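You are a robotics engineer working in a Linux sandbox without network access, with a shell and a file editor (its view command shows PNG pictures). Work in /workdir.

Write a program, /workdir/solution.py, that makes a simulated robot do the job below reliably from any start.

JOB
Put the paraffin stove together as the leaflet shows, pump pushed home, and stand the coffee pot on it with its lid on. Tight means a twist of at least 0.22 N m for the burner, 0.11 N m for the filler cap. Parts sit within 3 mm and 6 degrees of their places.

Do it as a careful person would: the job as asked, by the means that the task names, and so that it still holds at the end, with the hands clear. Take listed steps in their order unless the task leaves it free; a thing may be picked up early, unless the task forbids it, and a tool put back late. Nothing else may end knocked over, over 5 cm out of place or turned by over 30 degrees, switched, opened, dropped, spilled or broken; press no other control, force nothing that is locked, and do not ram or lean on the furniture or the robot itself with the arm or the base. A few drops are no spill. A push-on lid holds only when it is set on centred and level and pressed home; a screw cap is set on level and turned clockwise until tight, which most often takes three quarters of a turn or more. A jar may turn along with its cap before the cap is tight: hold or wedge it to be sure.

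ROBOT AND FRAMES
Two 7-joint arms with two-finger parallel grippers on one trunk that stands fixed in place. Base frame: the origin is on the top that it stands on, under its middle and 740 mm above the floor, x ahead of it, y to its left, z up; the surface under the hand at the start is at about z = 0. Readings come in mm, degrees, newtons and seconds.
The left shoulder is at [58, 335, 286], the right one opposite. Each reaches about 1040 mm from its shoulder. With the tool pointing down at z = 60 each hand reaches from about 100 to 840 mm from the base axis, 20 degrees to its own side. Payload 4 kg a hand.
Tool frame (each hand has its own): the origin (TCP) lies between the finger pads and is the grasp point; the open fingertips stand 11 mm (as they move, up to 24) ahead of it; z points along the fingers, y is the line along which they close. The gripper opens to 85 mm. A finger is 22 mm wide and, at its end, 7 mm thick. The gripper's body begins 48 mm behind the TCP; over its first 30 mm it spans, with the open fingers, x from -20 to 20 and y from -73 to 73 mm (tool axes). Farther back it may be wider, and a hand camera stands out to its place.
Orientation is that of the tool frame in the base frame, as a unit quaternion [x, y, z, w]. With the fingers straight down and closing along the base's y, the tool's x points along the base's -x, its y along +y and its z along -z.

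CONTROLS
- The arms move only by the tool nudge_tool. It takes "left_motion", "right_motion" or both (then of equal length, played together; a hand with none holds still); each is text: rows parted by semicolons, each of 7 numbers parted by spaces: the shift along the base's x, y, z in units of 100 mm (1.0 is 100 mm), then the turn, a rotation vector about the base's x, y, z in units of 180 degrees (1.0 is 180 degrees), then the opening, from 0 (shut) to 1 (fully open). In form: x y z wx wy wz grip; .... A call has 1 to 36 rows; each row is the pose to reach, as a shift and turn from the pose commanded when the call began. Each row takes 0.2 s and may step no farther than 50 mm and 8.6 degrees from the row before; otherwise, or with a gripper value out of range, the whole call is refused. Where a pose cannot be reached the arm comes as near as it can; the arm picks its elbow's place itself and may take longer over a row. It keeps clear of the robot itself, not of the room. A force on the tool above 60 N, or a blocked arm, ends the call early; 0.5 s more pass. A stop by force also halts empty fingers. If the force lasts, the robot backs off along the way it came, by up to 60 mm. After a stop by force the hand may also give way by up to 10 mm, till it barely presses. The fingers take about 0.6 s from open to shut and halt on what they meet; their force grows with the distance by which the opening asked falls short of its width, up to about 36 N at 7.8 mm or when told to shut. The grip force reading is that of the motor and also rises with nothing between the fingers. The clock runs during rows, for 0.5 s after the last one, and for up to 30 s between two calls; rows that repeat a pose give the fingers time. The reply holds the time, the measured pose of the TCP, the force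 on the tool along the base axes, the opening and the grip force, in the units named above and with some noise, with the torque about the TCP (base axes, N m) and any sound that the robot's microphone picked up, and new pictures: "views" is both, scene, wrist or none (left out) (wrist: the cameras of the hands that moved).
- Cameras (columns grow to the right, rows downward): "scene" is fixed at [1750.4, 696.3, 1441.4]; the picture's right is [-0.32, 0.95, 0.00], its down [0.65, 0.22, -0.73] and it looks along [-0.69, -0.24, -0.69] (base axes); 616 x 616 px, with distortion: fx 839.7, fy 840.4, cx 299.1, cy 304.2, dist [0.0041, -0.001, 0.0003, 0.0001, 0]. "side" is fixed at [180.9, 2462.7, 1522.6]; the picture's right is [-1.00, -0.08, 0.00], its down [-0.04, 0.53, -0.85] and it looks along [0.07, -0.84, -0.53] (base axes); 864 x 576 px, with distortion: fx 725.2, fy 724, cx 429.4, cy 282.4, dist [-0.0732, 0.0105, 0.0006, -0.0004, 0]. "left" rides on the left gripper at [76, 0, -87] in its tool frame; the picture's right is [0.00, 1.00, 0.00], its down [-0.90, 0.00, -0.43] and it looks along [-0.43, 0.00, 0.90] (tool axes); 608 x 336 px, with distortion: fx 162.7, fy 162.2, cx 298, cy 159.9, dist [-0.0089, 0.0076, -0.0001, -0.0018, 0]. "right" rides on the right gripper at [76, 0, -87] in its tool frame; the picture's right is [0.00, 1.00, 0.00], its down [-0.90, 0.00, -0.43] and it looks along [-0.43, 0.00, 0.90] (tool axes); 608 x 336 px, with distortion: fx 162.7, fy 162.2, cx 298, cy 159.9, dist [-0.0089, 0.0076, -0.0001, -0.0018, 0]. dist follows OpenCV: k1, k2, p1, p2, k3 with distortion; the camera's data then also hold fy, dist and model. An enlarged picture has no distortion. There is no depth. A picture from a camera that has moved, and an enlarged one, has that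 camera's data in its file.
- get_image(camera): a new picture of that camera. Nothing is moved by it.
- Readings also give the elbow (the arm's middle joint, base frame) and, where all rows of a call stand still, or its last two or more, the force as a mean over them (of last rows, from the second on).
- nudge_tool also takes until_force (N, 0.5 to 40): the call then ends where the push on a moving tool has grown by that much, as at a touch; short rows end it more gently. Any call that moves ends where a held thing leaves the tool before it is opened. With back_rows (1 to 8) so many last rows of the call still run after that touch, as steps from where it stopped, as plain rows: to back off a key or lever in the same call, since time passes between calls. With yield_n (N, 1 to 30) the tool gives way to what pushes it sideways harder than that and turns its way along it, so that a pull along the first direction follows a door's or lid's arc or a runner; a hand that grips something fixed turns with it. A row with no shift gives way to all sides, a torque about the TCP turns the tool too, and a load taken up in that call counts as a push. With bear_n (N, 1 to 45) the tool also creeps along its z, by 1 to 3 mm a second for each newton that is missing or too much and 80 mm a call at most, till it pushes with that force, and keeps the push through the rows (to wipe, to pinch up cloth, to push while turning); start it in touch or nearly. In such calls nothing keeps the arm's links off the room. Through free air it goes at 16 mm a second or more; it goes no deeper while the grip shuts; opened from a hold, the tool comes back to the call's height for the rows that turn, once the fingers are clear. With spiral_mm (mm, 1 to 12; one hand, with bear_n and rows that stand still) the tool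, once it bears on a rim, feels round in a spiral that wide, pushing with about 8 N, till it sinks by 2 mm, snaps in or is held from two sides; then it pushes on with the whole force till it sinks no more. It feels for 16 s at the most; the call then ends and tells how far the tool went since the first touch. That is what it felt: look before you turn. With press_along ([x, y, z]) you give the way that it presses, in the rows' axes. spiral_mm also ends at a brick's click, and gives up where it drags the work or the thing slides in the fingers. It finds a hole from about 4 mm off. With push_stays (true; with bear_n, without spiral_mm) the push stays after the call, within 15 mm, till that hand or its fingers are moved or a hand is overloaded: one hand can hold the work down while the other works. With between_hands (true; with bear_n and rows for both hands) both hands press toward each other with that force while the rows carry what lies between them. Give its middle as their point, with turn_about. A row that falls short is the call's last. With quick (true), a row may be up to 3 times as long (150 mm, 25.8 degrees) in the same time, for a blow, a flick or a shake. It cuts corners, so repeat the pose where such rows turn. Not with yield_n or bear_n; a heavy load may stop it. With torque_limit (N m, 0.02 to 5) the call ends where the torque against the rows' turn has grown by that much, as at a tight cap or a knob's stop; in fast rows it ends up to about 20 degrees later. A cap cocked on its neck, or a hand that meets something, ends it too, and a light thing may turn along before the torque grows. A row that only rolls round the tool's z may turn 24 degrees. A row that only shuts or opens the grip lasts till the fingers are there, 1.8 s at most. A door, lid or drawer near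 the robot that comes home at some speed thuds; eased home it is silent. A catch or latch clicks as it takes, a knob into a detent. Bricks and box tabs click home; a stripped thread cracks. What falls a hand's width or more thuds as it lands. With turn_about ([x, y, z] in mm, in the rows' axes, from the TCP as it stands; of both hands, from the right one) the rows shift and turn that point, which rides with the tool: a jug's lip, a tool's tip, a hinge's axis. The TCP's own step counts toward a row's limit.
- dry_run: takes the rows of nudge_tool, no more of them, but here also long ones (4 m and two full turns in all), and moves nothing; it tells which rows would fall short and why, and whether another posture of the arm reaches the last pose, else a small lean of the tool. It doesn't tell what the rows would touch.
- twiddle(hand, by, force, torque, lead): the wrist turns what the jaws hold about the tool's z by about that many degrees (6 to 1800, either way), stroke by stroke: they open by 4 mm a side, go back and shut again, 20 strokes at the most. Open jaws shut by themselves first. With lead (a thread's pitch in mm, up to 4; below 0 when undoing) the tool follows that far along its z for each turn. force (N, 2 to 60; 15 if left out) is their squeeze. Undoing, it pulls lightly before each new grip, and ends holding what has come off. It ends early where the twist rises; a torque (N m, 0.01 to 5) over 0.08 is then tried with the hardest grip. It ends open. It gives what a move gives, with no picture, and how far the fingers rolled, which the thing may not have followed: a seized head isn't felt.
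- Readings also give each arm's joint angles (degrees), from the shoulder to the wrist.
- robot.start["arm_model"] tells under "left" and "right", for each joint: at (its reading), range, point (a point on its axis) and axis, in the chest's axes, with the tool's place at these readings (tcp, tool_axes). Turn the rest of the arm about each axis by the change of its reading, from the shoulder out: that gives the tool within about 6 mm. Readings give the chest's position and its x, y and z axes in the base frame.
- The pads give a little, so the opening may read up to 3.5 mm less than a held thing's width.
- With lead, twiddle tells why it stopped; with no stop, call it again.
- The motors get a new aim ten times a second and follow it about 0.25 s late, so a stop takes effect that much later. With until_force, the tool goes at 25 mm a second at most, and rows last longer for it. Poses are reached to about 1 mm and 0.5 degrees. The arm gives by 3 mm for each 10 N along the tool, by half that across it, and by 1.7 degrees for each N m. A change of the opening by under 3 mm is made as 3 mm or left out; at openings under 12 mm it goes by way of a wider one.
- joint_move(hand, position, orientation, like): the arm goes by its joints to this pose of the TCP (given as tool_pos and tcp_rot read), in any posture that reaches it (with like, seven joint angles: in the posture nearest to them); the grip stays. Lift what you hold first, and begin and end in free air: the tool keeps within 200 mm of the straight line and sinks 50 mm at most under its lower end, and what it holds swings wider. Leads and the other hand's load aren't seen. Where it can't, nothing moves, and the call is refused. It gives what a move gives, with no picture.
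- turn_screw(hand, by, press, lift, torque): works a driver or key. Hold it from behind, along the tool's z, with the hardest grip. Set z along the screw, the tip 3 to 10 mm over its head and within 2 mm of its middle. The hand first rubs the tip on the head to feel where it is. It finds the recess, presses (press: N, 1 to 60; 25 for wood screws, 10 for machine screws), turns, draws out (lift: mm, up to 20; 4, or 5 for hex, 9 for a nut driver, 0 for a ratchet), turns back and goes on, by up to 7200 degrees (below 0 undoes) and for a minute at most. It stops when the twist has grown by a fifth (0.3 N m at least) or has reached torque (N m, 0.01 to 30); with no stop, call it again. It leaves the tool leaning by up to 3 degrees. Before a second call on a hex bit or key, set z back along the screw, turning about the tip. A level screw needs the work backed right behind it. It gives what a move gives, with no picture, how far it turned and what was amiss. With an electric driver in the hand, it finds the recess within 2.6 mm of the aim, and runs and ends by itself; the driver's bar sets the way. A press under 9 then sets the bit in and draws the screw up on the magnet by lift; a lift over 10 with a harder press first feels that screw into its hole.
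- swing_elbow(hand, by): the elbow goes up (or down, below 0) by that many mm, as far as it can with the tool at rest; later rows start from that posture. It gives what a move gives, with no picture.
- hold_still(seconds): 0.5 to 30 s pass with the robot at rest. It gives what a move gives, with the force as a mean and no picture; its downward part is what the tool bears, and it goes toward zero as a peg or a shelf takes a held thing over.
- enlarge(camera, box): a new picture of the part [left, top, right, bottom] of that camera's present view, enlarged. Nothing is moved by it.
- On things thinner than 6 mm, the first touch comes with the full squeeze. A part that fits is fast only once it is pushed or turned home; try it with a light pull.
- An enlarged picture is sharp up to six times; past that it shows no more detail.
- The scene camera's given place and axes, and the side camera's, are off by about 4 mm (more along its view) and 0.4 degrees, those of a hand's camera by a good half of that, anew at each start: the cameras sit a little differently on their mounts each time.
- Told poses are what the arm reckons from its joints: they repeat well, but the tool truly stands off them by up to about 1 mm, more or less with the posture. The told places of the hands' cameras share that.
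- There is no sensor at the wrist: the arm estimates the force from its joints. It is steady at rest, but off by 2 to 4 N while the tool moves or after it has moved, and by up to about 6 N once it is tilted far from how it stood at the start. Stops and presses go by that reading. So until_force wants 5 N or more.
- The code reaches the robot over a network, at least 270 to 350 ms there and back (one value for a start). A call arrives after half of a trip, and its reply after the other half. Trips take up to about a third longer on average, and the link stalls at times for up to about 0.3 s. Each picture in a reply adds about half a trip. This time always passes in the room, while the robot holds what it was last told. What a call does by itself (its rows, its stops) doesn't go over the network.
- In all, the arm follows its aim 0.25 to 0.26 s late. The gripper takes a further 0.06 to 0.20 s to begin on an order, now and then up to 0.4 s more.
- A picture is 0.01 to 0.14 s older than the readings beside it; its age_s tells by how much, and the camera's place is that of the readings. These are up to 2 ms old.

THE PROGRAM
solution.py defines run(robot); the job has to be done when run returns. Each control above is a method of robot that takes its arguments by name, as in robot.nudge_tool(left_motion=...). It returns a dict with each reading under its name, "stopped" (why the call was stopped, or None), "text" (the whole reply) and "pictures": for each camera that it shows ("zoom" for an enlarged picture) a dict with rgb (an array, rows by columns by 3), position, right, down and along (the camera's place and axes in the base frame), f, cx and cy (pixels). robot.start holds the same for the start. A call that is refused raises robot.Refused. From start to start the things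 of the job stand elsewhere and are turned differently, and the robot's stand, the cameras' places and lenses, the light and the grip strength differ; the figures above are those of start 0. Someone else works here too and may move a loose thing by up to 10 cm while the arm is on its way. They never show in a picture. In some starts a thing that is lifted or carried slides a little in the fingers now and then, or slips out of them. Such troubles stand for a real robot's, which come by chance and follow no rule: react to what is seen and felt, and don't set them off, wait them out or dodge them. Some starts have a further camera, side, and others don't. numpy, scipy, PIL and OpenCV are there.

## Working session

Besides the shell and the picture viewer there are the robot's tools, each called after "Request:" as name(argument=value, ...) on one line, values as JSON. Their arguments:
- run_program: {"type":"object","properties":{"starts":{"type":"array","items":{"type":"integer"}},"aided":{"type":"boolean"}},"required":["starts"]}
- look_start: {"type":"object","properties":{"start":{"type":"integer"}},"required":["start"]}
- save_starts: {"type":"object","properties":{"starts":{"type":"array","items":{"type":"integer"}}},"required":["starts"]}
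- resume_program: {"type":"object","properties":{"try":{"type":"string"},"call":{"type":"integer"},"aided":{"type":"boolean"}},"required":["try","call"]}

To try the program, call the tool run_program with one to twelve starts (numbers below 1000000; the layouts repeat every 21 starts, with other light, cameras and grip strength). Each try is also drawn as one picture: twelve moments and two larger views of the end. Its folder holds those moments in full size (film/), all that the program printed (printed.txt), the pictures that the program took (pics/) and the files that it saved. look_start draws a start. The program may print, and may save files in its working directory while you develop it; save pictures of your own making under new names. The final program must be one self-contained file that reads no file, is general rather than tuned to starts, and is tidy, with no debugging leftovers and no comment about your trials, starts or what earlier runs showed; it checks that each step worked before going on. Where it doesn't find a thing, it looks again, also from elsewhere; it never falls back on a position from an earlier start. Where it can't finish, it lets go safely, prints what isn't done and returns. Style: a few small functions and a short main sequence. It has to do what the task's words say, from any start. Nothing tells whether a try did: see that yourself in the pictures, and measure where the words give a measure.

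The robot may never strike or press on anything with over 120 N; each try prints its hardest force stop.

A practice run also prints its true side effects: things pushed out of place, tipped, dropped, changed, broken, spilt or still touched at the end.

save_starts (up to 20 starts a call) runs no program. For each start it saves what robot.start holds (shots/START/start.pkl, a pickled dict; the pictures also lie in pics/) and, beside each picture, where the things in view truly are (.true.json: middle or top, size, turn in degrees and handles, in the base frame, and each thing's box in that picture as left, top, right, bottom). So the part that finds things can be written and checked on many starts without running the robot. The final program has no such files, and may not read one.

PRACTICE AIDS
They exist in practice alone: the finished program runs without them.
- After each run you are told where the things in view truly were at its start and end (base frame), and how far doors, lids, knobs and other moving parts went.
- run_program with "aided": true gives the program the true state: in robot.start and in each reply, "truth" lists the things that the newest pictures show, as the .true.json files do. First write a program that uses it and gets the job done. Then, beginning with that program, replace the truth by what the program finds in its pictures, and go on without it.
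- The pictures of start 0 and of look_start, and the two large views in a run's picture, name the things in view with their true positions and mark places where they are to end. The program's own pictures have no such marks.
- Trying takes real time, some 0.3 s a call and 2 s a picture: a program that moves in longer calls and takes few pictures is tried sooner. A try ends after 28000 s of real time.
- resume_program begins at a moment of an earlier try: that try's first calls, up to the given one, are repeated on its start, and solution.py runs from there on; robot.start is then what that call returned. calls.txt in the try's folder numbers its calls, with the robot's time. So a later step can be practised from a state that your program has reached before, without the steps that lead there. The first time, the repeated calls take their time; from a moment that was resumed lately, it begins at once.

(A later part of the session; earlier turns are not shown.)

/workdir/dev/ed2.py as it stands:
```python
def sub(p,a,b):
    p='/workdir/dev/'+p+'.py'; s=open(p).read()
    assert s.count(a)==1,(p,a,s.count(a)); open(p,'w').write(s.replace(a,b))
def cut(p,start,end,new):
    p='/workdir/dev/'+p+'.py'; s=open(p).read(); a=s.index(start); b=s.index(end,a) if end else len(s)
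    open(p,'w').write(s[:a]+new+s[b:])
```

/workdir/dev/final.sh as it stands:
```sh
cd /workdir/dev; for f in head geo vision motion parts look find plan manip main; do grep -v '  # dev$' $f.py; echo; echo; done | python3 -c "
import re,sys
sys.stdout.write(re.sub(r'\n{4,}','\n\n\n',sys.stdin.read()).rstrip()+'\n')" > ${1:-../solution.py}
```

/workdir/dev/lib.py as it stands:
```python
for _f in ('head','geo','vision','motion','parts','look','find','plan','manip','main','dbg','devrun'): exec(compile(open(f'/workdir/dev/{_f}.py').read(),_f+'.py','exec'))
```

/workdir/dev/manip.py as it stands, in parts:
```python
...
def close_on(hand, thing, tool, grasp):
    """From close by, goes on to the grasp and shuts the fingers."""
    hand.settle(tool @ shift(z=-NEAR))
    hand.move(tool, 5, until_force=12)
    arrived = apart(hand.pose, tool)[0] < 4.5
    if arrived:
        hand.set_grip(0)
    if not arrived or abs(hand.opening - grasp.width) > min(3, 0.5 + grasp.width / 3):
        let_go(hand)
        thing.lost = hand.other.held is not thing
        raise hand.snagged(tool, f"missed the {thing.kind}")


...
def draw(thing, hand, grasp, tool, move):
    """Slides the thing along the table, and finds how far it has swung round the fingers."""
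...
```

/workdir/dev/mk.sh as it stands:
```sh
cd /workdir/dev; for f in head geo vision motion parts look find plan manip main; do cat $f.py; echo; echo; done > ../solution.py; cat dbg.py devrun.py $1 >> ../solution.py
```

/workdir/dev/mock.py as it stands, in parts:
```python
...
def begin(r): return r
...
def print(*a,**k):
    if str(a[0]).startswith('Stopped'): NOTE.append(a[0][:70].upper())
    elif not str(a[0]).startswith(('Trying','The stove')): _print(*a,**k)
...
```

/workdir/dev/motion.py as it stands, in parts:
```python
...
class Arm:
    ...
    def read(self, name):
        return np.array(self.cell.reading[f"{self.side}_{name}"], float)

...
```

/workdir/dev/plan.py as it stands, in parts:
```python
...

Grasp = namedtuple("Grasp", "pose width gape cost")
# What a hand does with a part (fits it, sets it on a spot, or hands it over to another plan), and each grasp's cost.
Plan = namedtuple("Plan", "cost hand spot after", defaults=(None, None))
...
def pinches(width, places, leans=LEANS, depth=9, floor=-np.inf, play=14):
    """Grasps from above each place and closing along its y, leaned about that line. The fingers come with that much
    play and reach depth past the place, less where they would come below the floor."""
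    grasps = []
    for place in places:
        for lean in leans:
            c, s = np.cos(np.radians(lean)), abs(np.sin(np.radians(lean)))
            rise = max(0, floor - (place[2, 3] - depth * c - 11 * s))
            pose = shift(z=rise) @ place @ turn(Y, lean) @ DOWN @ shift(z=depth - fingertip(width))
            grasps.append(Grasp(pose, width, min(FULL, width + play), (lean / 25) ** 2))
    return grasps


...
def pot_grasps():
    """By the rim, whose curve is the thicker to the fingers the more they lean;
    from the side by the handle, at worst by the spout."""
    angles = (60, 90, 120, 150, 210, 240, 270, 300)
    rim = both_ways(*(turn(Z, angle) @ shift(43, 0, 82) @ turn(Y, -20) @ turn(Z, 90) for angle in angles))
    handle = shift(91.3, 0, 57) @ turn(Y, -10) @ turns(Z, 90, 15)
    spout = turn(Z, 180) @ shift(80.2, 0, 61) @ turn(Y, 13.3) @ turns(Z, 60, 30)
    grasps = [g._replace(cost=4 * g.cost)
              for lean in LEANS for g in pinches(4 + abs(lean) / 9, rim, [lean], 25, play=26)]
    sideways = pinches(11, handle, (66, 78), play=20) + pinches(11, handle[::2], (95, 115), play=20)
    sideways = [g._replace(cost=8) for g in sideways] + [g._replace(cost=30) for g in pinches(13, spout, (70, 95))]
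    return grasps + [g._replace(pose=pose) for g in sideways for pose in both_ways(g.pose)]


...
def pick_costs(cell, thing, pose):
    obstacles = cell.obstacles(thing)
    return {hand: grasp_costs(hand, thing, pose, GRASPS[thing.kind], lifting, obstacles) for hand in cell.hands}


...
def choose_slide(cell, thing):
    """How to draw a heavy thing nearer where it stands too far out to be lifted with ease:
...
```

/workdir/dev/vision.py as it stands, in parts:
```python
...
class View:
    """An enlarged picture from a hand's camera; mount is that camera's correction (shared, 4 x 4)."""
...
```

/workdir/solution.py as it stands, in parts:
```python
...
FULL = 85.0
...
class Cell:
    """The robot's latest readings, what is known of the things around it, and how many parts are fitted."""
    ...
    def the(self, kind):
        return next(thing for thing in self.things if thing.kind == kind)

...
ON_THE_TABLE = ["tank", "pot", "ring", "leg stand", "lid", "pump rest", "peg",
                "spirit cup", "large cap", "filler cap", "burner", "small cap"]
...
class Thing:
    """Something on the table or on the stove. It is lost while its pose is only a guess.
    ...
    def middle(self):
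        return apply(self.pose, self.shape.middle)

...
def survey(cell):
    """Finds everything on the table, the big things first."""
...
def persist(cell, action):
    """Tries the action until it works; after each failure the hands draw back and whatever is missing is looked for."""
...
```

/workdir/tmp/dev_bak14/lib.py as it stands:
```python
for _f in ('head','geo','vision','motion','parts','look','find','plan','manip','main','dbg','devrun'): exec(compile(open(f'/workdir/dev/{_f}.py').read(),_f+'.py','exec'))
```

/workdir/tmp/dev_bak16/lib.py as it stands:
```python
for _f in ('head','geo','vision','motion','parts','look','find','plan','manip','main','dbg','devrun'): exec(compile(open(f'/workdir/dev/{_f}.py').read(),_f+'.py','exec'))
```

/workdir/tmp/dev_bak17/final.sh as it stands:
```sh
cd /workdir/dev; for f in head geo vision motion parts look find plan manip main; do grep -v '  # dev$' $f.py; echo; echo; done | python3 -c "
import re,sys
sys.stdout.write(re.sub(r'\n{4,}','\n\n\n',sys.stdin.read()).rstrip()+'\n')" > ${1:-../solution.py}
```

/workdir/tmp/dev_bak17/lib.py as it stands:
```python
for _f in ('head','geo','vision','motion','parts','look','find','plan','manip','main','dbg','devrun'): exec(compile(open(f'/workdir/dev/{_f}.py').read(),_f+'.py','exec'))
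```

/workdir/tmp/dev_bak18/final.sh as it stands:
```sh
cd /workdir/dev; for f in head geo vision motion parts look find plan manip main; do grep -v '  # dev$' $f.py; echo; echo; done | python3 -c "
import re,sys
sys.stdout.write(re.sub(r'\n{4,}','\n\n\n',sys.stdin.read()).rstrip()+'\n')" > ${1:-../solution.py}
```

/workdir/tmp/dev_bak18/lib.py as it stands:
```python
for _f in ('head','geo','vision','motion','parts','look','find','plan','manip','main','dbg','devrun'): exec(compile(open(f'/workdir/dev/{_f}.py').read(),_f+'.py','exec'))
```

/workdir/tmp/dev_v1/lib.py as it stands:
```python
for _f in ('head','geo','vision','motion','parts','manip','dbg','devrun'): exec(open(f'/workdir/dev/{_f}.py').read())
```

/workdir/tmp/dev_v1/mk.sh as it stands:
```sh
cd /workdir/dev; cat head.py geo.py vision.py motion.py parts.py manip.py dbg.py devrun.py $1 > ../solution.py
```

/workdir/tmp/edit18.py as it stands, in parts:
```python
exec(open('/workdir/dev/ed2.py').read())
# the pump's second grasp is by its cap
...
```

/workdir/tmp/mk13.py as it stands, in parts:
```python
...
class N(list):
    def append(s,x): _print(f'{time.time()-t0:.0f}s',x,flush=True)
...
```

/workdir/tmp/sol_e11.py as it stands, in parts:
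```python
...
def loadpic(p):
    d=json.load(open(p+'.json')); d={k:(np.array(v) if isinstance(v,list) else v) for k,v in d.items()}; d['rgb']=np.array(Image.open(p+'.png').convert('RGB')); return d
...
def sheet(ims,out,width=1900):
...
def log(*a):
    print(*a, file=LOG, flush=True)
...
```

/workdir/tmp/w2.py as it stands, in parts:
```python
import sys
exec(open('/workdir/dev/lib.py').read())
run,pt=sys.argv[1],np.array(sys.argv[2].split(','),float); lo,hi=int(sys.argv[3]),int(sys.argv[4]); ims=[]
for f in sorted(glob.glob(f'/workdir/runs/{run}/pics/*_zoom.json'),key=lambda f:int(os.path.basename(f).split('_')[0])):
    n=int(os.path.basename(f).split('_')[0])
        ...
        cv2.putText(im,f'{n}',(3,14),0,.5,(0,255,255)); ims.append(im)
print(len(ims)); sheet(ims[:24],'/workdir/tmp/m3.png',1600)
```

View /workdir/runs/042_start412/film.png

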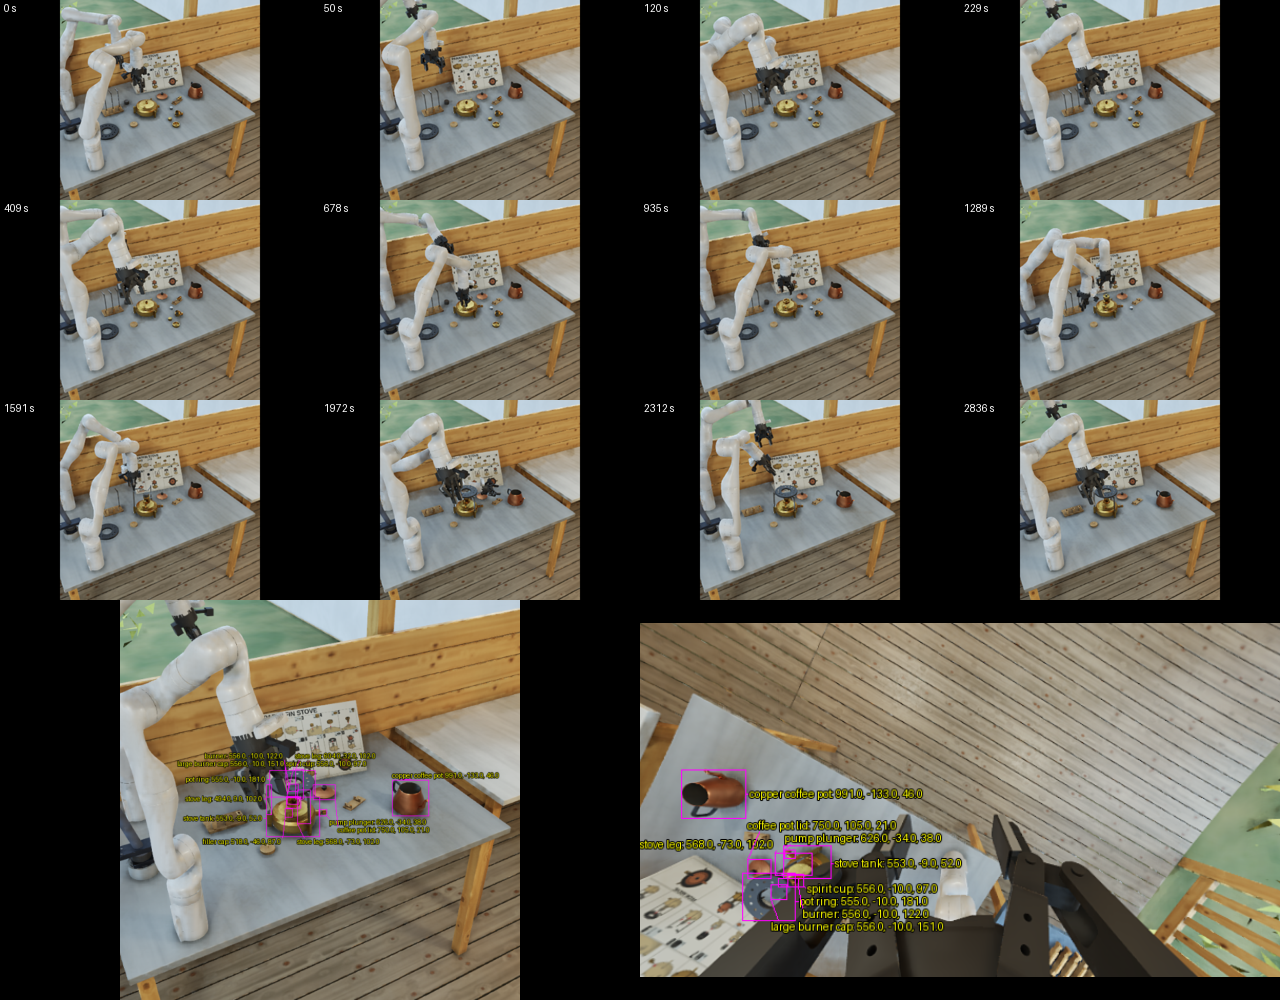

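```bash
cd /workdir; awk '$2>1740 && $2<2330' runs/042_start412/calls.txt | awk '{printf "%s:%d:%s ", $1,$2,substr($4,1,5)}'; echo; sed -n '846,872p' runs/038_start307/log.txt | cut -c1-170; cat > tmp/w3.py <<'E'
import sys
exec(open('/workdir/dev/lib.py').read())
run=sys.argv[1]; lo,hi=int(sys.argv[2]),int(sys.argv[3]); ims=[]
for f in sorted(glob.glob(f'/workdir/runs/{run}/pics/*_zoom.json'),key=lambda f:int(os.path.basename(f).split('_')[0])):
    n=int(os.path.basename(f).split('_')[0])
    if not lo<=n<=hi: continue
    v=View(loadpic(f[:-5]),np.eye(4)); p=v.told[:3,3]
    if norm(p[:2]-[980,-70])<300 and p[2]<330:
        im=cv2.resize(np.ascontiguousarray(v.rgb[:,:,::-1]),(400,221)); cv2.putText(im,f'{n} {p.round()}',(3,14),0,.5,(0,255,255)); ims.append(im)
print(len(ims)); sheet(ims[:24],'/workdir/tmp/m3.png',1600)
E
python3 tmp/w3.py 042_start412 650 1000
```

```text
643:1742:nudge 644:1744:nudge 645:1746:nudge 646:1747:nudge 647:1750:joint 648:1752:joint 649:1756:joint 650:1760:joint 651:1763:joint 652:1764:enlar 653:1764:enlar 654:1765:enlar 655:1765:enlar 656:1778:joint 657:1781:joint 658:1783:nudge 659:1786:joint 660:1789:joint 661:1793:joint 662:1793:enlar 663:1795:nudge 664:1796:nudge 665:1796:enlar 666:1798:nudge 667:1800:nudge 668:1801:nudge 669:1803:nudge 670:1804:nudge 671:1806:nudge 672:1810:joint 673:1814:joint 674:1814:enlar 675:1818:joint 676:1821:joint 677:1821:enlar 678:1825:joint 679:1829:joint 680:1832:joint 681:1832:enlar 682:1833:enlar 683:1833:enlar 684:1834:enlar 685:1846:joint 686:1849:joint 687:1851:nudge 688:1854:joint 689:1857:joint 690:1860:joint 691:1860:enlar 692:1862:nudge 693:1864:nudge 694:1864:enlar 695:1865:nudge 696:1868:nudge 697:1869:nudge 698:1871:nudge 699:1873:nudge 700:1874:nudge 701:1878:joint 702:1882:joint 703:1882:enlar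 704:1886:joint 705:1889:joint 706:1889:enlar 707:1893:joint 708:1897:joint 709:1900:joint 710:1900:enlar 711:1901:enlar 712:1901:enlar 713:1902:enlar 714:1913:joint 715:1916:joint 716:1917:nudge 717:1918:joint 718:1921:joint 719:1924:joint 720:1926:joint 721:1927:enlar 722:1929:nudge 723:1930:nudge 724:1930:enlar 725:1932:nudge 726:1934:nudge 727:1936:nudge 728:1937:nudge 729:1939:nudge 730:1941:nudge 731:1941:enlar 732:1947:nudge 733:1949:joint 734:1949:enlar 735:1951:nudge 736:1952:nudge 737:1953:enlar 738:1954:nudge 739:1957:nudge 740:1958:nudge 741:1961:nudge 742:1963:nudge 743:1965:nudge 744:1965:enlar 745:1972:nudge 746:1973:joint 747:1976:joint 748:1980:joint 749:1981:joint 750:1981:enlar 751:1983:nudge 752:1987:joint 753:1991:joint 754:1994:joint 755:1996:joint 756:1997:enlar 757:2000:joint 758:2003:joint 759:2003:enlar 760:2005:joint 761:2008:joint 762:2009:nudge 763:2014:joint 764:2018:joint 765:2021:joint 766:2021:enlar 767:2022:enlar 768:2022:enlar 769:2023:enlar 770:2023:enlar 771:2026:joint 772:2026:enlar 773:2027:enlar 774:2027:enlar 775:2028:enlar 776:2028:enlar 777:2029:enlar 778:2029:enlar 779:2031:joint 780:2032:enlar 781:2032:enlar 782:2033:enlar 783:2033:enlar 784:2034:enlar 785:2034:enlar 786:2035:enlar 787:2036:joint 788:2039:joint 789:2042:joint 790:2043:enlar 791:2043:enlar 792:2044:enlar 793:2044:enlar 794:2045:enlar 795:2047:joint 796:2048:enlar 797:2048:enlar 798:2049:enlar 799:2049:enlar 800:2050:enlar 801:2050:enlar 802:2051:enlar 803:2053:joint 804:2053:enlar 805:2054:enlar 806:2054:enlar 807:2055:enlar 808:2055:enlar 809:2056:enlar 810:2056:enlar 811:2066:joint 812:2068:joint 813:2069:enlar 814:2074:joint 815:2074:enlar 816:2078:joint 817:2081:joint 818:2084:joint 819:2084:enlar 820:2085:enlar 821:2085:enlar 822:2086:enlar 823:2100:joint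 824:2102:joint 825:2104:joint 826:2108:joint 827:2112:joint 828:2115:joint 829:2115:enlar 830:2117:nudge 831:2118:nudge 832:2118:enlar 833:2120:nudge 834:2122:nudge 835:2124:nudge 836:2125:nudge 837:2127:nudge 838:2129:nudge 839:2132:joint 840:2136:joint 841:2136:enlar 842:2142:joint 843:2142:enlar 844:2145:joint 845:2148:joint 846:2151:joint 847:2151:enlar 848:2152:enlar 849:2153:enlar 850:2153:enlar 851:2165:joint 852:2168:joint 853:2170:nudge 854:2171:joint 855:2175:joint 856:2179:joint 857:2182:joint 858:2182:enlar 859:2184:nudge 860:2185:nudge 861:2186:enlar 862:2187:nudge 863:2190:nudge 864:2191:nudge 865:2192:nudge 866:2194:nudge 867:2196:nudge 868:2200:joint 869:2203:joint 870:2203:enlar 871:2209:joint 872:2209:enlar 873:2213:joint 874:2216:joint 875:2219:joint 876:2219:enlar 877:2219:enlar 878:2220:enlar 879:2220:enlar 880:2253:joint 881:2256:joint 882:2259:joint 883:2262:joint 884:2262:enlar 885:2267:joint 886:2268:enlar 887:2271:joint 888:2274:joint 889:2277:joint 890:2277:enlar 891:2278:enlar 892:2278:enlar 893:2279:enlar 894:2312:joint 895:2315:joint 896:2318:joint 897:2320:joint 898:2320:enlar 899:2326:joint 900:2326:enlar 901:2329:joint 
   located ring 0.50 [555.28  -9.31 175.75] ypr [-17.35   0.15   0.66] moved [ 1.    0.28 -2.11] ypr [120.28   0.15   0.65] [0.5  0.49 0.49 0.35]
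== ring off 0.6 (limit 1.4) z 0.9 mm 0.7 deg [ 0.54 -0.03  0.86] ypr [0.05 0.15 0.65] world [ 0.5 -0.2  0.9] base [554.77  -9.11  -1.1 ] ypr [-17.39   0.     0.  ]
###### pot
slide 53.5 right 13 [-113. -113.    0.] 42
#644 t=1832.5 joint_move  L p=[495.8, 225.1, 460.2] F=[-4.3, -1.8, -1.0] T=[0.27, -0.25, -0.05] w=60.7 g=0.0 q=[35, 4, 5, 81, 26, 78, 45] 
#645 t=1835.8 joint_move  L p=[386.5, 330.1, 595.3] F=[-4.1, -1.4, 1.0] T=[0.19, -0.33, 0.13] w=60.7 g=0.1 q=[4, -5, 3, 60, 0, 105, 0] 
#646 t=1837.4 nudge_tool  R p=[556.3, -93.9, 353.0] F=[-0.1, -1.2, 0.3] T=[0.09, -0.05, 0.23] w=84.8 g=0.1 
#647 t=1840.5 joint_move  R p=[757.2, -170.3, 196.7] F=[-2.5, -1.1, 0.9] T=[0.17, -0.16, 0.1] w=84.8 g=0.0 q=[8, 42, 1, 73, -20, 38, -66] 
#648 t=1843.6 joint_move  R p=[888.0, -191.9, 119.3] F=[0.5, -1.3, 0.0] T=[0.22, 0.06, 0.3] w=84.8 g=0.1 q=[10, 58, 0, 73, -4, -2, -41] 
#649 t=1846.7 joint_move  R p=[908.9, -110.0, 80.0] F=[-0.2, 0.0, -1.2] T=[0.0, 0.09, 0.05] w=84.8 g=0.0 q=[11, 73, 1, 73, 15, -44, -22] 
#650 t=None enlarge {'camera': 'right', 'box': [156, 102, 366, 218]} 
   located pot 0.44 [1004.66   -3.06    1.14] ypr [78.09 -0.    0.  ] moved [-0.91 -1.75  1.16] ypr [0.05 0.   0.  ] [0.44 0.44 0.44 0.44]
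#651 t=1848.9 nudge_tool  R p=[909.1, -110.4, 80.5] F=[0.2, 0.2, 0.5] T=[-0.04, 0.52, 0.03] w=27.1 g=0.1 
#652 t=1850.0 nudge_tool  R p=[936.0, -102.3, 74.9] F=[-1.2, -0.9, -1.7] T=[0.16, -0.12, 0.25] w=27.1 g=0.0 
#653 t=None enlarge {'camera': 'right', 'box': [138, 104, 376, 236]} 
   located pot 0.47 [1004.62   -2.35    1.61] ypr [78.26 -0.    0.  ] moved [0.69 0.18 0.47] ypr [0.17 0.   0.  ] [0.47 0.47 0.47 0.47]
#654 t=1851.8 nudge_tool  R p=[936.3, -101.0, 75.5] F=[-0.7, 0.2, -0.9] T=[-0.05, 0.14, 0.09] w=27.1 g=0.1 
#655 t=1854.5 nudge_tool {'until_force': 12} R p=[974.2, -86.4, 66.4] F=[-0.8, -0.5, -1.1] T=[0.26, 0.24, 0.12] w=27.1 g=0.0 
#656 t=1855.8 nudge_tool  R p=[976.5, -87.8, 75.1] F=[-0.7, -2.2, 3.6] T=[0.91, 0.07, 0.06] w=11.9 g=42.7 
#657 t=1859.8 nudge_tool  R p=[863.1, -196.7, 72.8] F=[1.1, 1.7, 4.4] T=[1.11, -0.01, -0.01] w=11.9 g=42.7 
#658 t=1861.5 nudge_tool  R p=[863.0, -196.6, 72.8] F=[1.1, -0.6, -1.4] T=[0.15, 0.16, 0.17] w=27.1 g=0.0 
#659 t=1863.5 nudge_tool  R p=[797.5, -224.6, 82.4] F=[0.9, -0.2, -1.3] T=[0.05, 0.28, 0.13] w=27.1 g=0.0 
#660 t=None enlarge {'camera': 'right', 'box': [106, 75, 419, 248]} 
   located pot 0.47 [ 896.45 -111.16    0.  ] ypr [74.78 -0.    0.  ] moved [ 0.59 -4.3   0.  ] ypr [-3.49 -0.    0.  ] [0.47 0.47 0.39 0.47]
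slide 16.7 right 8.0 [-111.  -47.    0.] 36
#661 t=1870.3 nudge_tool  R p=[797.6, -224.3, 82.1] F=[0.9, -0.1, -1.1] T=[0.05, 0.28, 0.12] w=84.8 g=0.1 
#662 t=1872.4 joint_move  R p=[797.9, -224.9, 230.4] F=[-1.2, 0.3, -0.7] T=[0.07, 0.37, 0.07] w=84.8 g=0.1 q=[-2, 47, -2, 104, 28, -50, -24] 
24
```

View /workdir/tmp/m3.png

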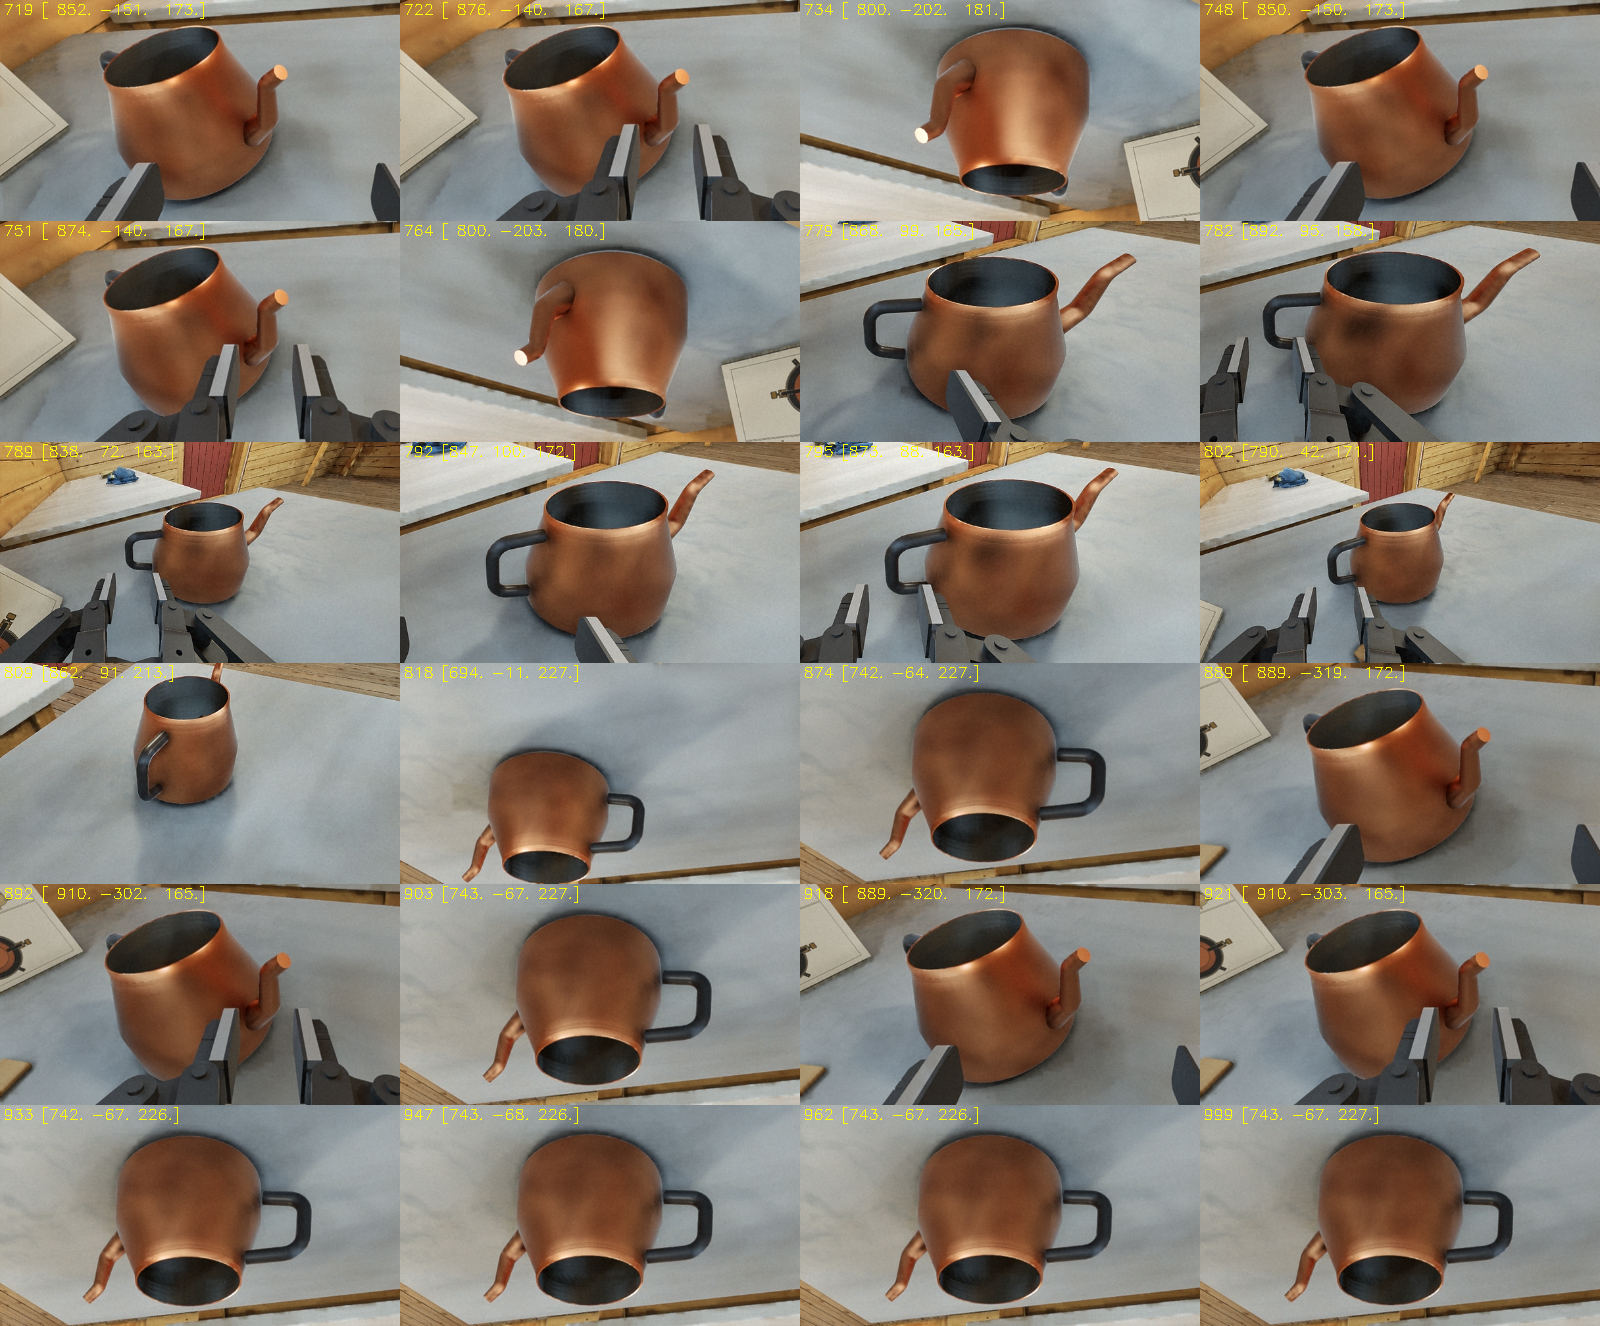

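```bash
cd /workdir; cp -r dev tmp/dev_bak19; python3 - <<'E'
exec(open('/workdir/dev/ed2.py').read())
sub('plan','''Grasp = namedtuple("Grasp", "pose width gape cost")
''','''# The fingers come to a grasp open by its gape, and should shut to its width within the leeway.
Grasp = namedtuple("Grasp", "pose width gape cost leeway", defaults=(0,))
''')
sub('plan','grasps.append(Grasp(pose, width, min(FULL, width + play), (lean / 25) ** 2))','grasps.append(Grasp(pose, width, min(FULL, width + play), (lean / 25) ** 2, min(3, 0.5 + width / 3)))')
sub('plan','''    sideways = [g._replace(cost=8) for g in sideways] + [g._replace(cost=30) for g in pinches(13, spout, (70, 95))]
''','''    sideways = [g._replace(cost=8) for g in sideways]
    sideways += [g._replace(cost=30, leeway=8) for g in pinches(13, spout, (70, 95))]
''')
sub('plan','from the side by the handle, at worst by the spout.','from the side by the handle, at worst by the tapering spout.')
sub('manip','> min(3, 0.5 + grasp.width / 3):','> grasp.leeway:')
E
cat > dev/e15.py <<'E'
# experiment: only draw the far pot near
def run(robot):
    robot = begin(robot)
    cell = Cell(robot)
    cell.things = [Thing(kind) for kind in ON_THE_TABLE]
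    survey(cell)
    def act(cell):
        log('###### pot')
        while slide := choose_slide(cell, cell.the('pot')):
            draw(cell.the('pot'), *slide)
        print('pot at', cell.the('pot').middle.round(), [round(float(c.min()), 1) for c, _ in pick_costs(cell, cell.the('pot'), cell.the('pot').pose).values()])
    global TRIES
    TRIES = 4
    try:
        persist(cell, act)
    except (Failed, Hopeless) as e:
        print('stopped', e)
E
sh dev/mk.sh e15.py; python3 -m py_compile solution.py && echo ok; grep -n "Grasp(" dev/plan.py dev/manip.py
```

```text
ok
dev/plan.py:22:            grasps.append(Grasp(pose, width, min(FULL, width + play), (lean / 25) ** 2, min(3, 0.5 + width / 3)))
dev/plan.py:197:    return [Grasp(inv(hand.in_hand), hand.width, hand.gape, 0)]
```

Request:
run_program(starts=[412,433,454], aided=true)

```text
start 412: the program ran to its end; ended at 553 s after 195 calls; force stops 0; side effects: none; picture: runs/043_start412/film.png
truly, at the start (base frame, mm): stove tank middle [553.0, -9.0, 52.0], turned -18.0 degrees; pump plunger middle [823.0, -10.0, 20.0], turned 113.0 degrees; spirit cup middle [662.0, -253.0, 7.0], turned -145.0 degrees; small burner cap middle [732.0, -72.0, 10.0], turned 142.0 degrees; large burner cap middle [465.0, 163.0, 14.0], turned -70.0 degrees; stove leg middle [382.0, 123.0, 99.0], turned -91.0 degrees; stove leg middle [332.0, 124.0, 99.0], turned -91.0 degrees; stove leg middle [282.0, 125.0, 99.0], turned -91.0 degrees; pot ring middle [215.0, -82.0, 5.0], turned -93.0 degrees; copper coffee pot middle [1002.0, -1.0, 46.0], turned 78.0 degrees; coffee pot lid middle [750.0, 105.0, 21.0], turned -6.0 degrees; filler cap middle [657.0, -179.0, 9.0], turned -165.0 degrees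; burner middle [740.0, -167.0, 20.0], turned -4.0 degrees; leg stand middle [332.0, 118.0, 23.0], turned -1.0 degrees; burner peg middle [405.0, -105.0, 12.0], turned 0.0 degrees
truly, at the end (base frame, mm): stove tank middle [553.0, -9.0, 52.0], turned -18.0 degrees; pump plunger middle [823.0, -10.0, 20.0], turned 112.0 degrees; spirit cup middle [662.0, -253.0, 7.0], turned -145.0 degrees; small burner cap middle [732.0, -72.0, 10.0], turned 142.0 degrees; large burner cap middle [465.0, 163.0, 14.0], turned -70.0 degrees; stove leg middle [382.0, 123.0, 99.0], turned -91.0 degrees; stove leg middle [332.0, 124.0, 99.0], turned -91.0 degrees; stove leg middle [282.0, 125.0, 99.0], turned -91.0 degrees; pot ring middle [215.0, -82.0, 5.0], turned -93.0 degrees; copper coffee pot middle [757.0, -328.0, 46.0], turned 104.0 degrees; coffee pot lid middle [750.0, 105.0, 21.0], turned -6.0 degrees; filler cap middle [657.0, -179.0, 9.0], turned -165.0 degrees; burner middle [740.0, -167.0, 20.0], turned -4.0 degrees; pump rest middle [821.0, -9.0, 11.0], turned 22.0 degrees
pot at [ 757. -330.   46.] [13.5, 0.3]

start 433: the program ran to its end; ended at 540 s after 198 calls; force stops 0; side effects: none; picture: runs/043_start433/film.png
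truly, at the start (base frame, mm): stove tank middle [553.0, -9.0, 52.0], turned -18.0 degrees; pump plunger middle [823.0, -9.0, 20.0], turned 113.0 degrees; spirit cup middle [662.0, -253.0, 7.0], turned -145.0 degrees; small burner cap middle [732.0, -71.0, 10.0], turned 142.0 degrees; large burner cap middle [465.0, 163.0, 14.0], turned -70.0 degrees; stove leg middle [382.0, 123.0, 99.0], turned -91.0 degrees; stove leg middle [332.0, 124.0, 99.0], turned -91.0 degrees; stove leg middle [282.0, 125.0, 99.0], turned -91.0 degrees; pot ring middle [215.0, -82.0, 5.0], turned -93.0 degrees; copper coffee pot middle [1002.0, -1.0, 46.0], turned 78.0 degrees; coffee pot lid middle [750.0, 105.0, 21.0], turned -6.0 degrees; filler cap middle [657.0, -179.0, 9.0], turned -165.0 degrees; burner middle [740.0, -167.0, 20.0], turned -4.0 degrees; leg stand middle [331.0, 118.0, 23.0], turned -1.0 degrees; burner peg middle [405.0, -105.0, 12.0], turned 0.0 degrees
truly, at the end (base frame, mm): stove tank middle [553.0, -9.0, 52.0], turned -18.0 degrees; pump plunger middle [823.0, -9.0, 20.0], turned 112.0 degrees; spirit cup middle [662.0, -253.0, 7.0], turned -145.0 degrees; small burner cap middle [732.0, -71.0, 10.0], turned 142.0 degrees; large burner cap middle [465.0, 163.0, 14.0], turned -70.0 degrees; stove leg middle [382.0, 123.0, 99.0], turned -91.0 degrees; stove leg middle [332.0, 124.0, 99.0], turned -91.0 degrees; stove leg middle [282.0, 125.0, 99.0], turned -91.0 degrees; pot ring middle [215.0, -82.0, 5.0], turned -93.0 degrees; copper coffee pot middle [775.0, -351.0, 46.0], turned 94.0 degrees; coffee pot lid middle [750.0, 105.0, 21.0], turned -6.0 degrees; filler cap middle [657.0, -179.0, 9.0], turned -165.0 degrees; burner middle [740.0, -167.0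, 20.0], turned -4.0 degrees; pump rest middle [821.0, -9.0, 11.0], turned 22.0 degrees
pot at [ 776. -351.   46.] [inf, 0.4]

start 454: the program ran to its end; ended at 584 s after 214 calls; force stops 0; side effects: none; picture: runs/043_start454/film.png
truly, at the start (base frame, mm): stove tank middle [553.0, -9.0, 52.0], turned -18.0 degrees; pump plunger middle [823.0, -9.0, 20.0], turned 113.0 degrees; spirit cup middle [662.0, -253.0, 7.0], turned -145.0 degrees; small burner cap middle [732.0, -71.0, 10.0], turned 142.0 degrees; large burner cap middle [465.0, 163.0, 14.0], turned -70.0 degrees; stove leg middle [382.0, 123.0, 99.0], turned -91.0 degrees; stove leg middle [332.0, 124.0, 99.0], turned -91.0 degrees; stove leg middle [282.0, 125.0, 99.0], turned -91.0 degrees; pot ring middle [215.0, -82.0, 5.0], turned -93.0 degrees; copper coffee pot middle [1002.0, -1.0, 46.0], turned 78.0 degrees; coffee pot lid middle [750.0, 105.0, 21.0], turned -6.0 degrees; filler cap middle [657.0, -179.0, 9.0], turned -165.0 degrees; burner middle [740.0, -167.0, 20.0], turned -4.0 degrees; burner peg middle [405.0, -105.0, 12.0], turned 0.0 degrees; leg stand middle [331.0, 118.0, 23.0], turned -1.0 degrees
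truly, at the end (base frame, mm): stove tank middle [553.0, -9.0, 52.0], turned -18.0 degrees; pump plunger middle [823.0, -9.0, 20.0], turned 112.0 degrees; spirit cup middle [662.0, -253.0, 7.0], turned -145.0 degrees; small burner cap middle [732.0, -71.0, 10.0], turned 142.0 degrees; large burner cap middle [465.0, 163.0, 14.0], turned -70.0 degrees; stove leg middle [382.0, 123.0, 99.0], turned -91.0 degrees; stove leg middle [332.0, 124.0, 99.0], turned -91.0 degrees; stove leg middle [282.0, 125.0, 99.0], turned -91.0 degrees; pot ring middle [215.0, -82.0, 5.0], turned -93.0 degrees; copper coffee pot middle [716.0, -354.0, 46.0], turned -178.0 degrees; coffee pot lid middle [750.0, 105.0, 21.0], turned -6.0 degrees; filler cap middle [657.0, -179.0, 9.0], turned -165.0 degrees; burner middle [740.0, -167.0, 20.0], turned -4.0 degrees; pump rest middle [821.0, -9.0, 11.0], turned 22.0 degrees; burner peg middle [405.0, -105.0, 12.0], turned 0.0 degrees
pot at [ 719. -354.   46.] [14.0, 0.3]
```

```bash
cd /workdir; sh dev/final.sh; python3 tmp/undef.py solution.py | grep -v "unused local"; awk 'length>120' solution.py | wc -l; diff solution.py tmp/solution_041.py; wc solution.py; python3 -c "import ast;ast.parse(open('solution.py').read())"
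```

```text
unused globals {'run', '_'}
stored, never read set()
0
1370,1371c1370
< # The fingers come to a grasp open by its gape, and should shut to its width within the leeway.
< Grasp = namedtuple("Grasp", "pose width gape cost leeway", defaults=(0,))
---
> Grasp = namedtuple("Grasp", "pose width gape cost")
1389c1388
<             grasps.append(Grasp(pose, width, min(FULL, width + play), (lean / 25) ** 2, min(3, 0.5 + width / 3)))
---
>             grasps.append(Grasp(pose, width, min(FULL, width + play), (lean / 25) ** 2))
1406c1405
<     from the side by the handle, at worst by the tapering spout."""
---
>     from the side by the handle, at worst by the spout."""
1414,1415c1413
<     sideways = [g._replace(cost=8) for g in sideways]
<     sideways += [g._replace(cost=30, leeway=8) for g in pinches(13, spout, (70, 95))]
---
>     sideways = [g._replace(cost=8) for g in sideways] + [g._replace(cost=30) for g in pinches(13, spout, (70, 95))]
1757c1755
<     if not arrived or abs(hand.opening - grasp.width) > grasp.leeway:
---
>     if not arrived or abs(hand.opening - grasp.width) > min(3, 0.5 + grasp.width / 3):
  2211  14110 109366 solution.py
```

```bash
cd /workdir; grep -n "Grasp(\|leeway\|_replace(" solution.py; sed -n 1365,1425p solution.py; sed -n 1735,1775p solution.py
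```

```text
1370:# The fingers come to a grasp open by its gape, and should shut to its width within the leeway.
1371:Grasp = namedtuple("Grasp", "pose width gape cost leeway", defaults=(0,))
1389:            grasps.append(Grasp(pose, width, min(FULL, width + play), (lean / 25) ** 2, min(3, 0.5 + width / 3)))
1401:    return [g._replace(pose=pose, cost=g.cost / 4) for g in grasps for pose in both_ways(g.pose)]
1411:    grasps = [g._replace(cost=4 * g.cost)
1414:    sideways = [g._replace(cost=8) for g in sideways]
1415:    sideways += [g._replace(cost=30, leeway=8) for g in pinches(13, spout, (70, 95))]
1416:    return grasps + [g._replace(pose=pose) for g in sideways for pose in both_ways(g.pose)]
1421:    return [g._replace(pose=pose @ g.pose, cost=g.cost + extra) for g in grasps]
1443:    return pinches(47, [shift(z=43)], LEANS + (-60, 60, -72, 72)) + [g._replace(cost=min(g.cost, 15)) for g in nut]
1457:    return straight + dearer(slanting, 3) + [g._replace(cost=6) for g in sideways]
1564:    return [Grasp(inv(hand.in_hand), hand.width, hand.gape, 0)]
1757:    if not arrived or abs(hand.opening - grasp.width) > grasp.leeway:
        cell.things += [Thing(kind, cell.the(holder).pose @ place) for place in places]


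# ---------------------------------------------------------------- choosing grasps

# The fingers come to a grasp open by its gape, and should shut to its width within the leeway.
Grasp = namedtuple("Grasp", "pose width gape cost leeway", defaults=(0,))
# What a hand does with a part (fits it, sets it on a spot, or hands it over to another plan), and each grasp's cost.
Plan = namedtuple("Plan", "cost hand spot after", defaults=(None, None))
LEANS = (0, -12, 12, -24, 24, -36, 36, -48, 48)
HOVER, NEAR, PUSH_GAP = 70, 42, 7
MEETINGS = product(shift(420, 0, 330) @ grid(y=80, step=80),
                   product(product(SPINS, turns(Y, 75, 15)), SPINS @ turn(Y, 90)))


def pinches(width, places, leans=LEANS, depth=9, floor=-np.inf, play=14):
    """Grasps from above each place and closing along its y, leaned about that line. The fingers come with that much
    play and reach depth past the place, less where they would come below the floor."""
    grasps = []
    for place in places:
        for lean in leans:
            c, s = np.cos(np.radians(lean)), abs(np.sin(np.radians(lean)))
            rise = max(0, floor - (place[2, 3] - depth * c - 11 * s))
            pose = shift(z=rise) @ place @ turn(Y, lean) @ DOWN @ shift(z=depth - fingertip(width))
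            grasps.append(Grasp(pose, width, min(FULL, width + play), (lean / 25) ** 2, min(3, 0.5 + width / 3)))
    return grasps


def both_ways(*places):
    return [place @ turn(Z, angle) for place in places for angle in (0, 180)]


def socket_holds(*sockets):
    """Grasps that hold the tank by a leg's socket, leaned away from it."""
    places = [socket @ shift(6, 0, 48) for socket in sockets]
    grasps = pinches(10.6, places, range(0, 61, 12))
    return [g._replace(pose=pose, cost=g.cost / 4) for g in grasps for pose in both_ways(g.pose)]


def pot_grasps():
    """By the rim, whose curve is the thicker to the fingers the more they lean;
    from the side by the handle, at worst by the tapering spout."""
    angles = (60, 90, 120, 150, 210, 240, 270, 300)
    rim = both_ways(*(turn(Z, angle) @ shift(43, 0, 82) @ turn(Y, -20) @ turn(Z, 90) for angle in angles))
    handle = shift(91.3, 0, 57) @ turn(Y, -10) @ turns(Z, 90, 15)
    spout = turn(Z, 180) @ shift(80.2, 0, 61) @ turn(Y, 13.3) @ turns(Z, 60, 30)
    grasps = [g._replace(cost=4 * g.cost)
              for lean in LEANS for g in pinches(4 + abs(lean) / 9, rim, [lean], 25, play=26)]
    sideways = pinches(11, handle, (66, 78), play=20) + pinches(11, handle[::2], (95, 115), play=20)
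    sideways = [g._replace(cost=8) for g in sideways]
    sideways += [g._replace(cost=30, leeway=8) for g in pinches(13, spout, (70, 95))]
    return grasps + [g._replace(pose=pose) for g in sideways for pose in both_ways(g.pose)]


def dearer(grasps, extra, pose=np.eye(4)):
    """The grasps as a second choice, moved by that pose."""
    return [g._replace(pose=pose @ g.pose, cost=g.cost + extra) for g in grasps]


def leg_grasps():
    """By the knee, best with the camera on the outside, where it sees the foot; a fallen one by its arm or its post."""
    if limit < 8:
        return None
    here, first = tank.pose, pick_costs(cell, tank, tank.pose)
    for spot in free_spots(cell, tank, tank.next_rest, 48):
        tank.pose = spot
        onward, there = trouble(cell, steps, limit), pick_costs(cell, tank, spot)
        for hand in cell.hands:
            if (cost := (first[hand][0] + there[hand][0]).min() + onward) < limit:
                plans, limit = [Plan(there[hand][0], hand, spot)], cost
    tank.pose = here
    return best_plan(tank, first, plans) if plans else None


# ---------------------------------------------------------------- taking and placing

def close_on(hand, thing, tool, grasp):
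    """From close by, goes on to the grasp and shuts the fingers."""
    hand.settle(tool @ shift(z=-NEAR))
    hand.move(tool, 5, until_force=12)
    arrived = apart(hand.pose, tool)[0] < 4.5
    if arrived:
        hand.set_grip(0)
    if not arrived or abs(hand.opening - grasp.width) > grasp.leeway:
        let_go(hand)
        thing.lost = hand.other.held is not thing
        raise hand.snagged(tool, f"missed the {thing.kind}")


def pick(hand, thing, grasp, tool, lifts):
    """Takes the thing, keeping it in view as the hand comes near, and lifts it by those shifts.
    The grasp counts as a snag until it has held through the lift."""
    thing.pose = tool @ inv(grasp.pose)
    hand.other.park()
    hand.set_grip(FULL)
    hand.travel(tool @ shift(z=-HOVER))
    for _ in range(4):
        if not recheck(hand.cell, thing, [hand.zoom(thing.corners, 18)]):
            raise thing.missed()
        near = thing.pose @ grasp.pose @ shift(z=-NEAR)
        if apart(tool, near)[1] > 30:
            thing.rest_at(thing.pose)
```

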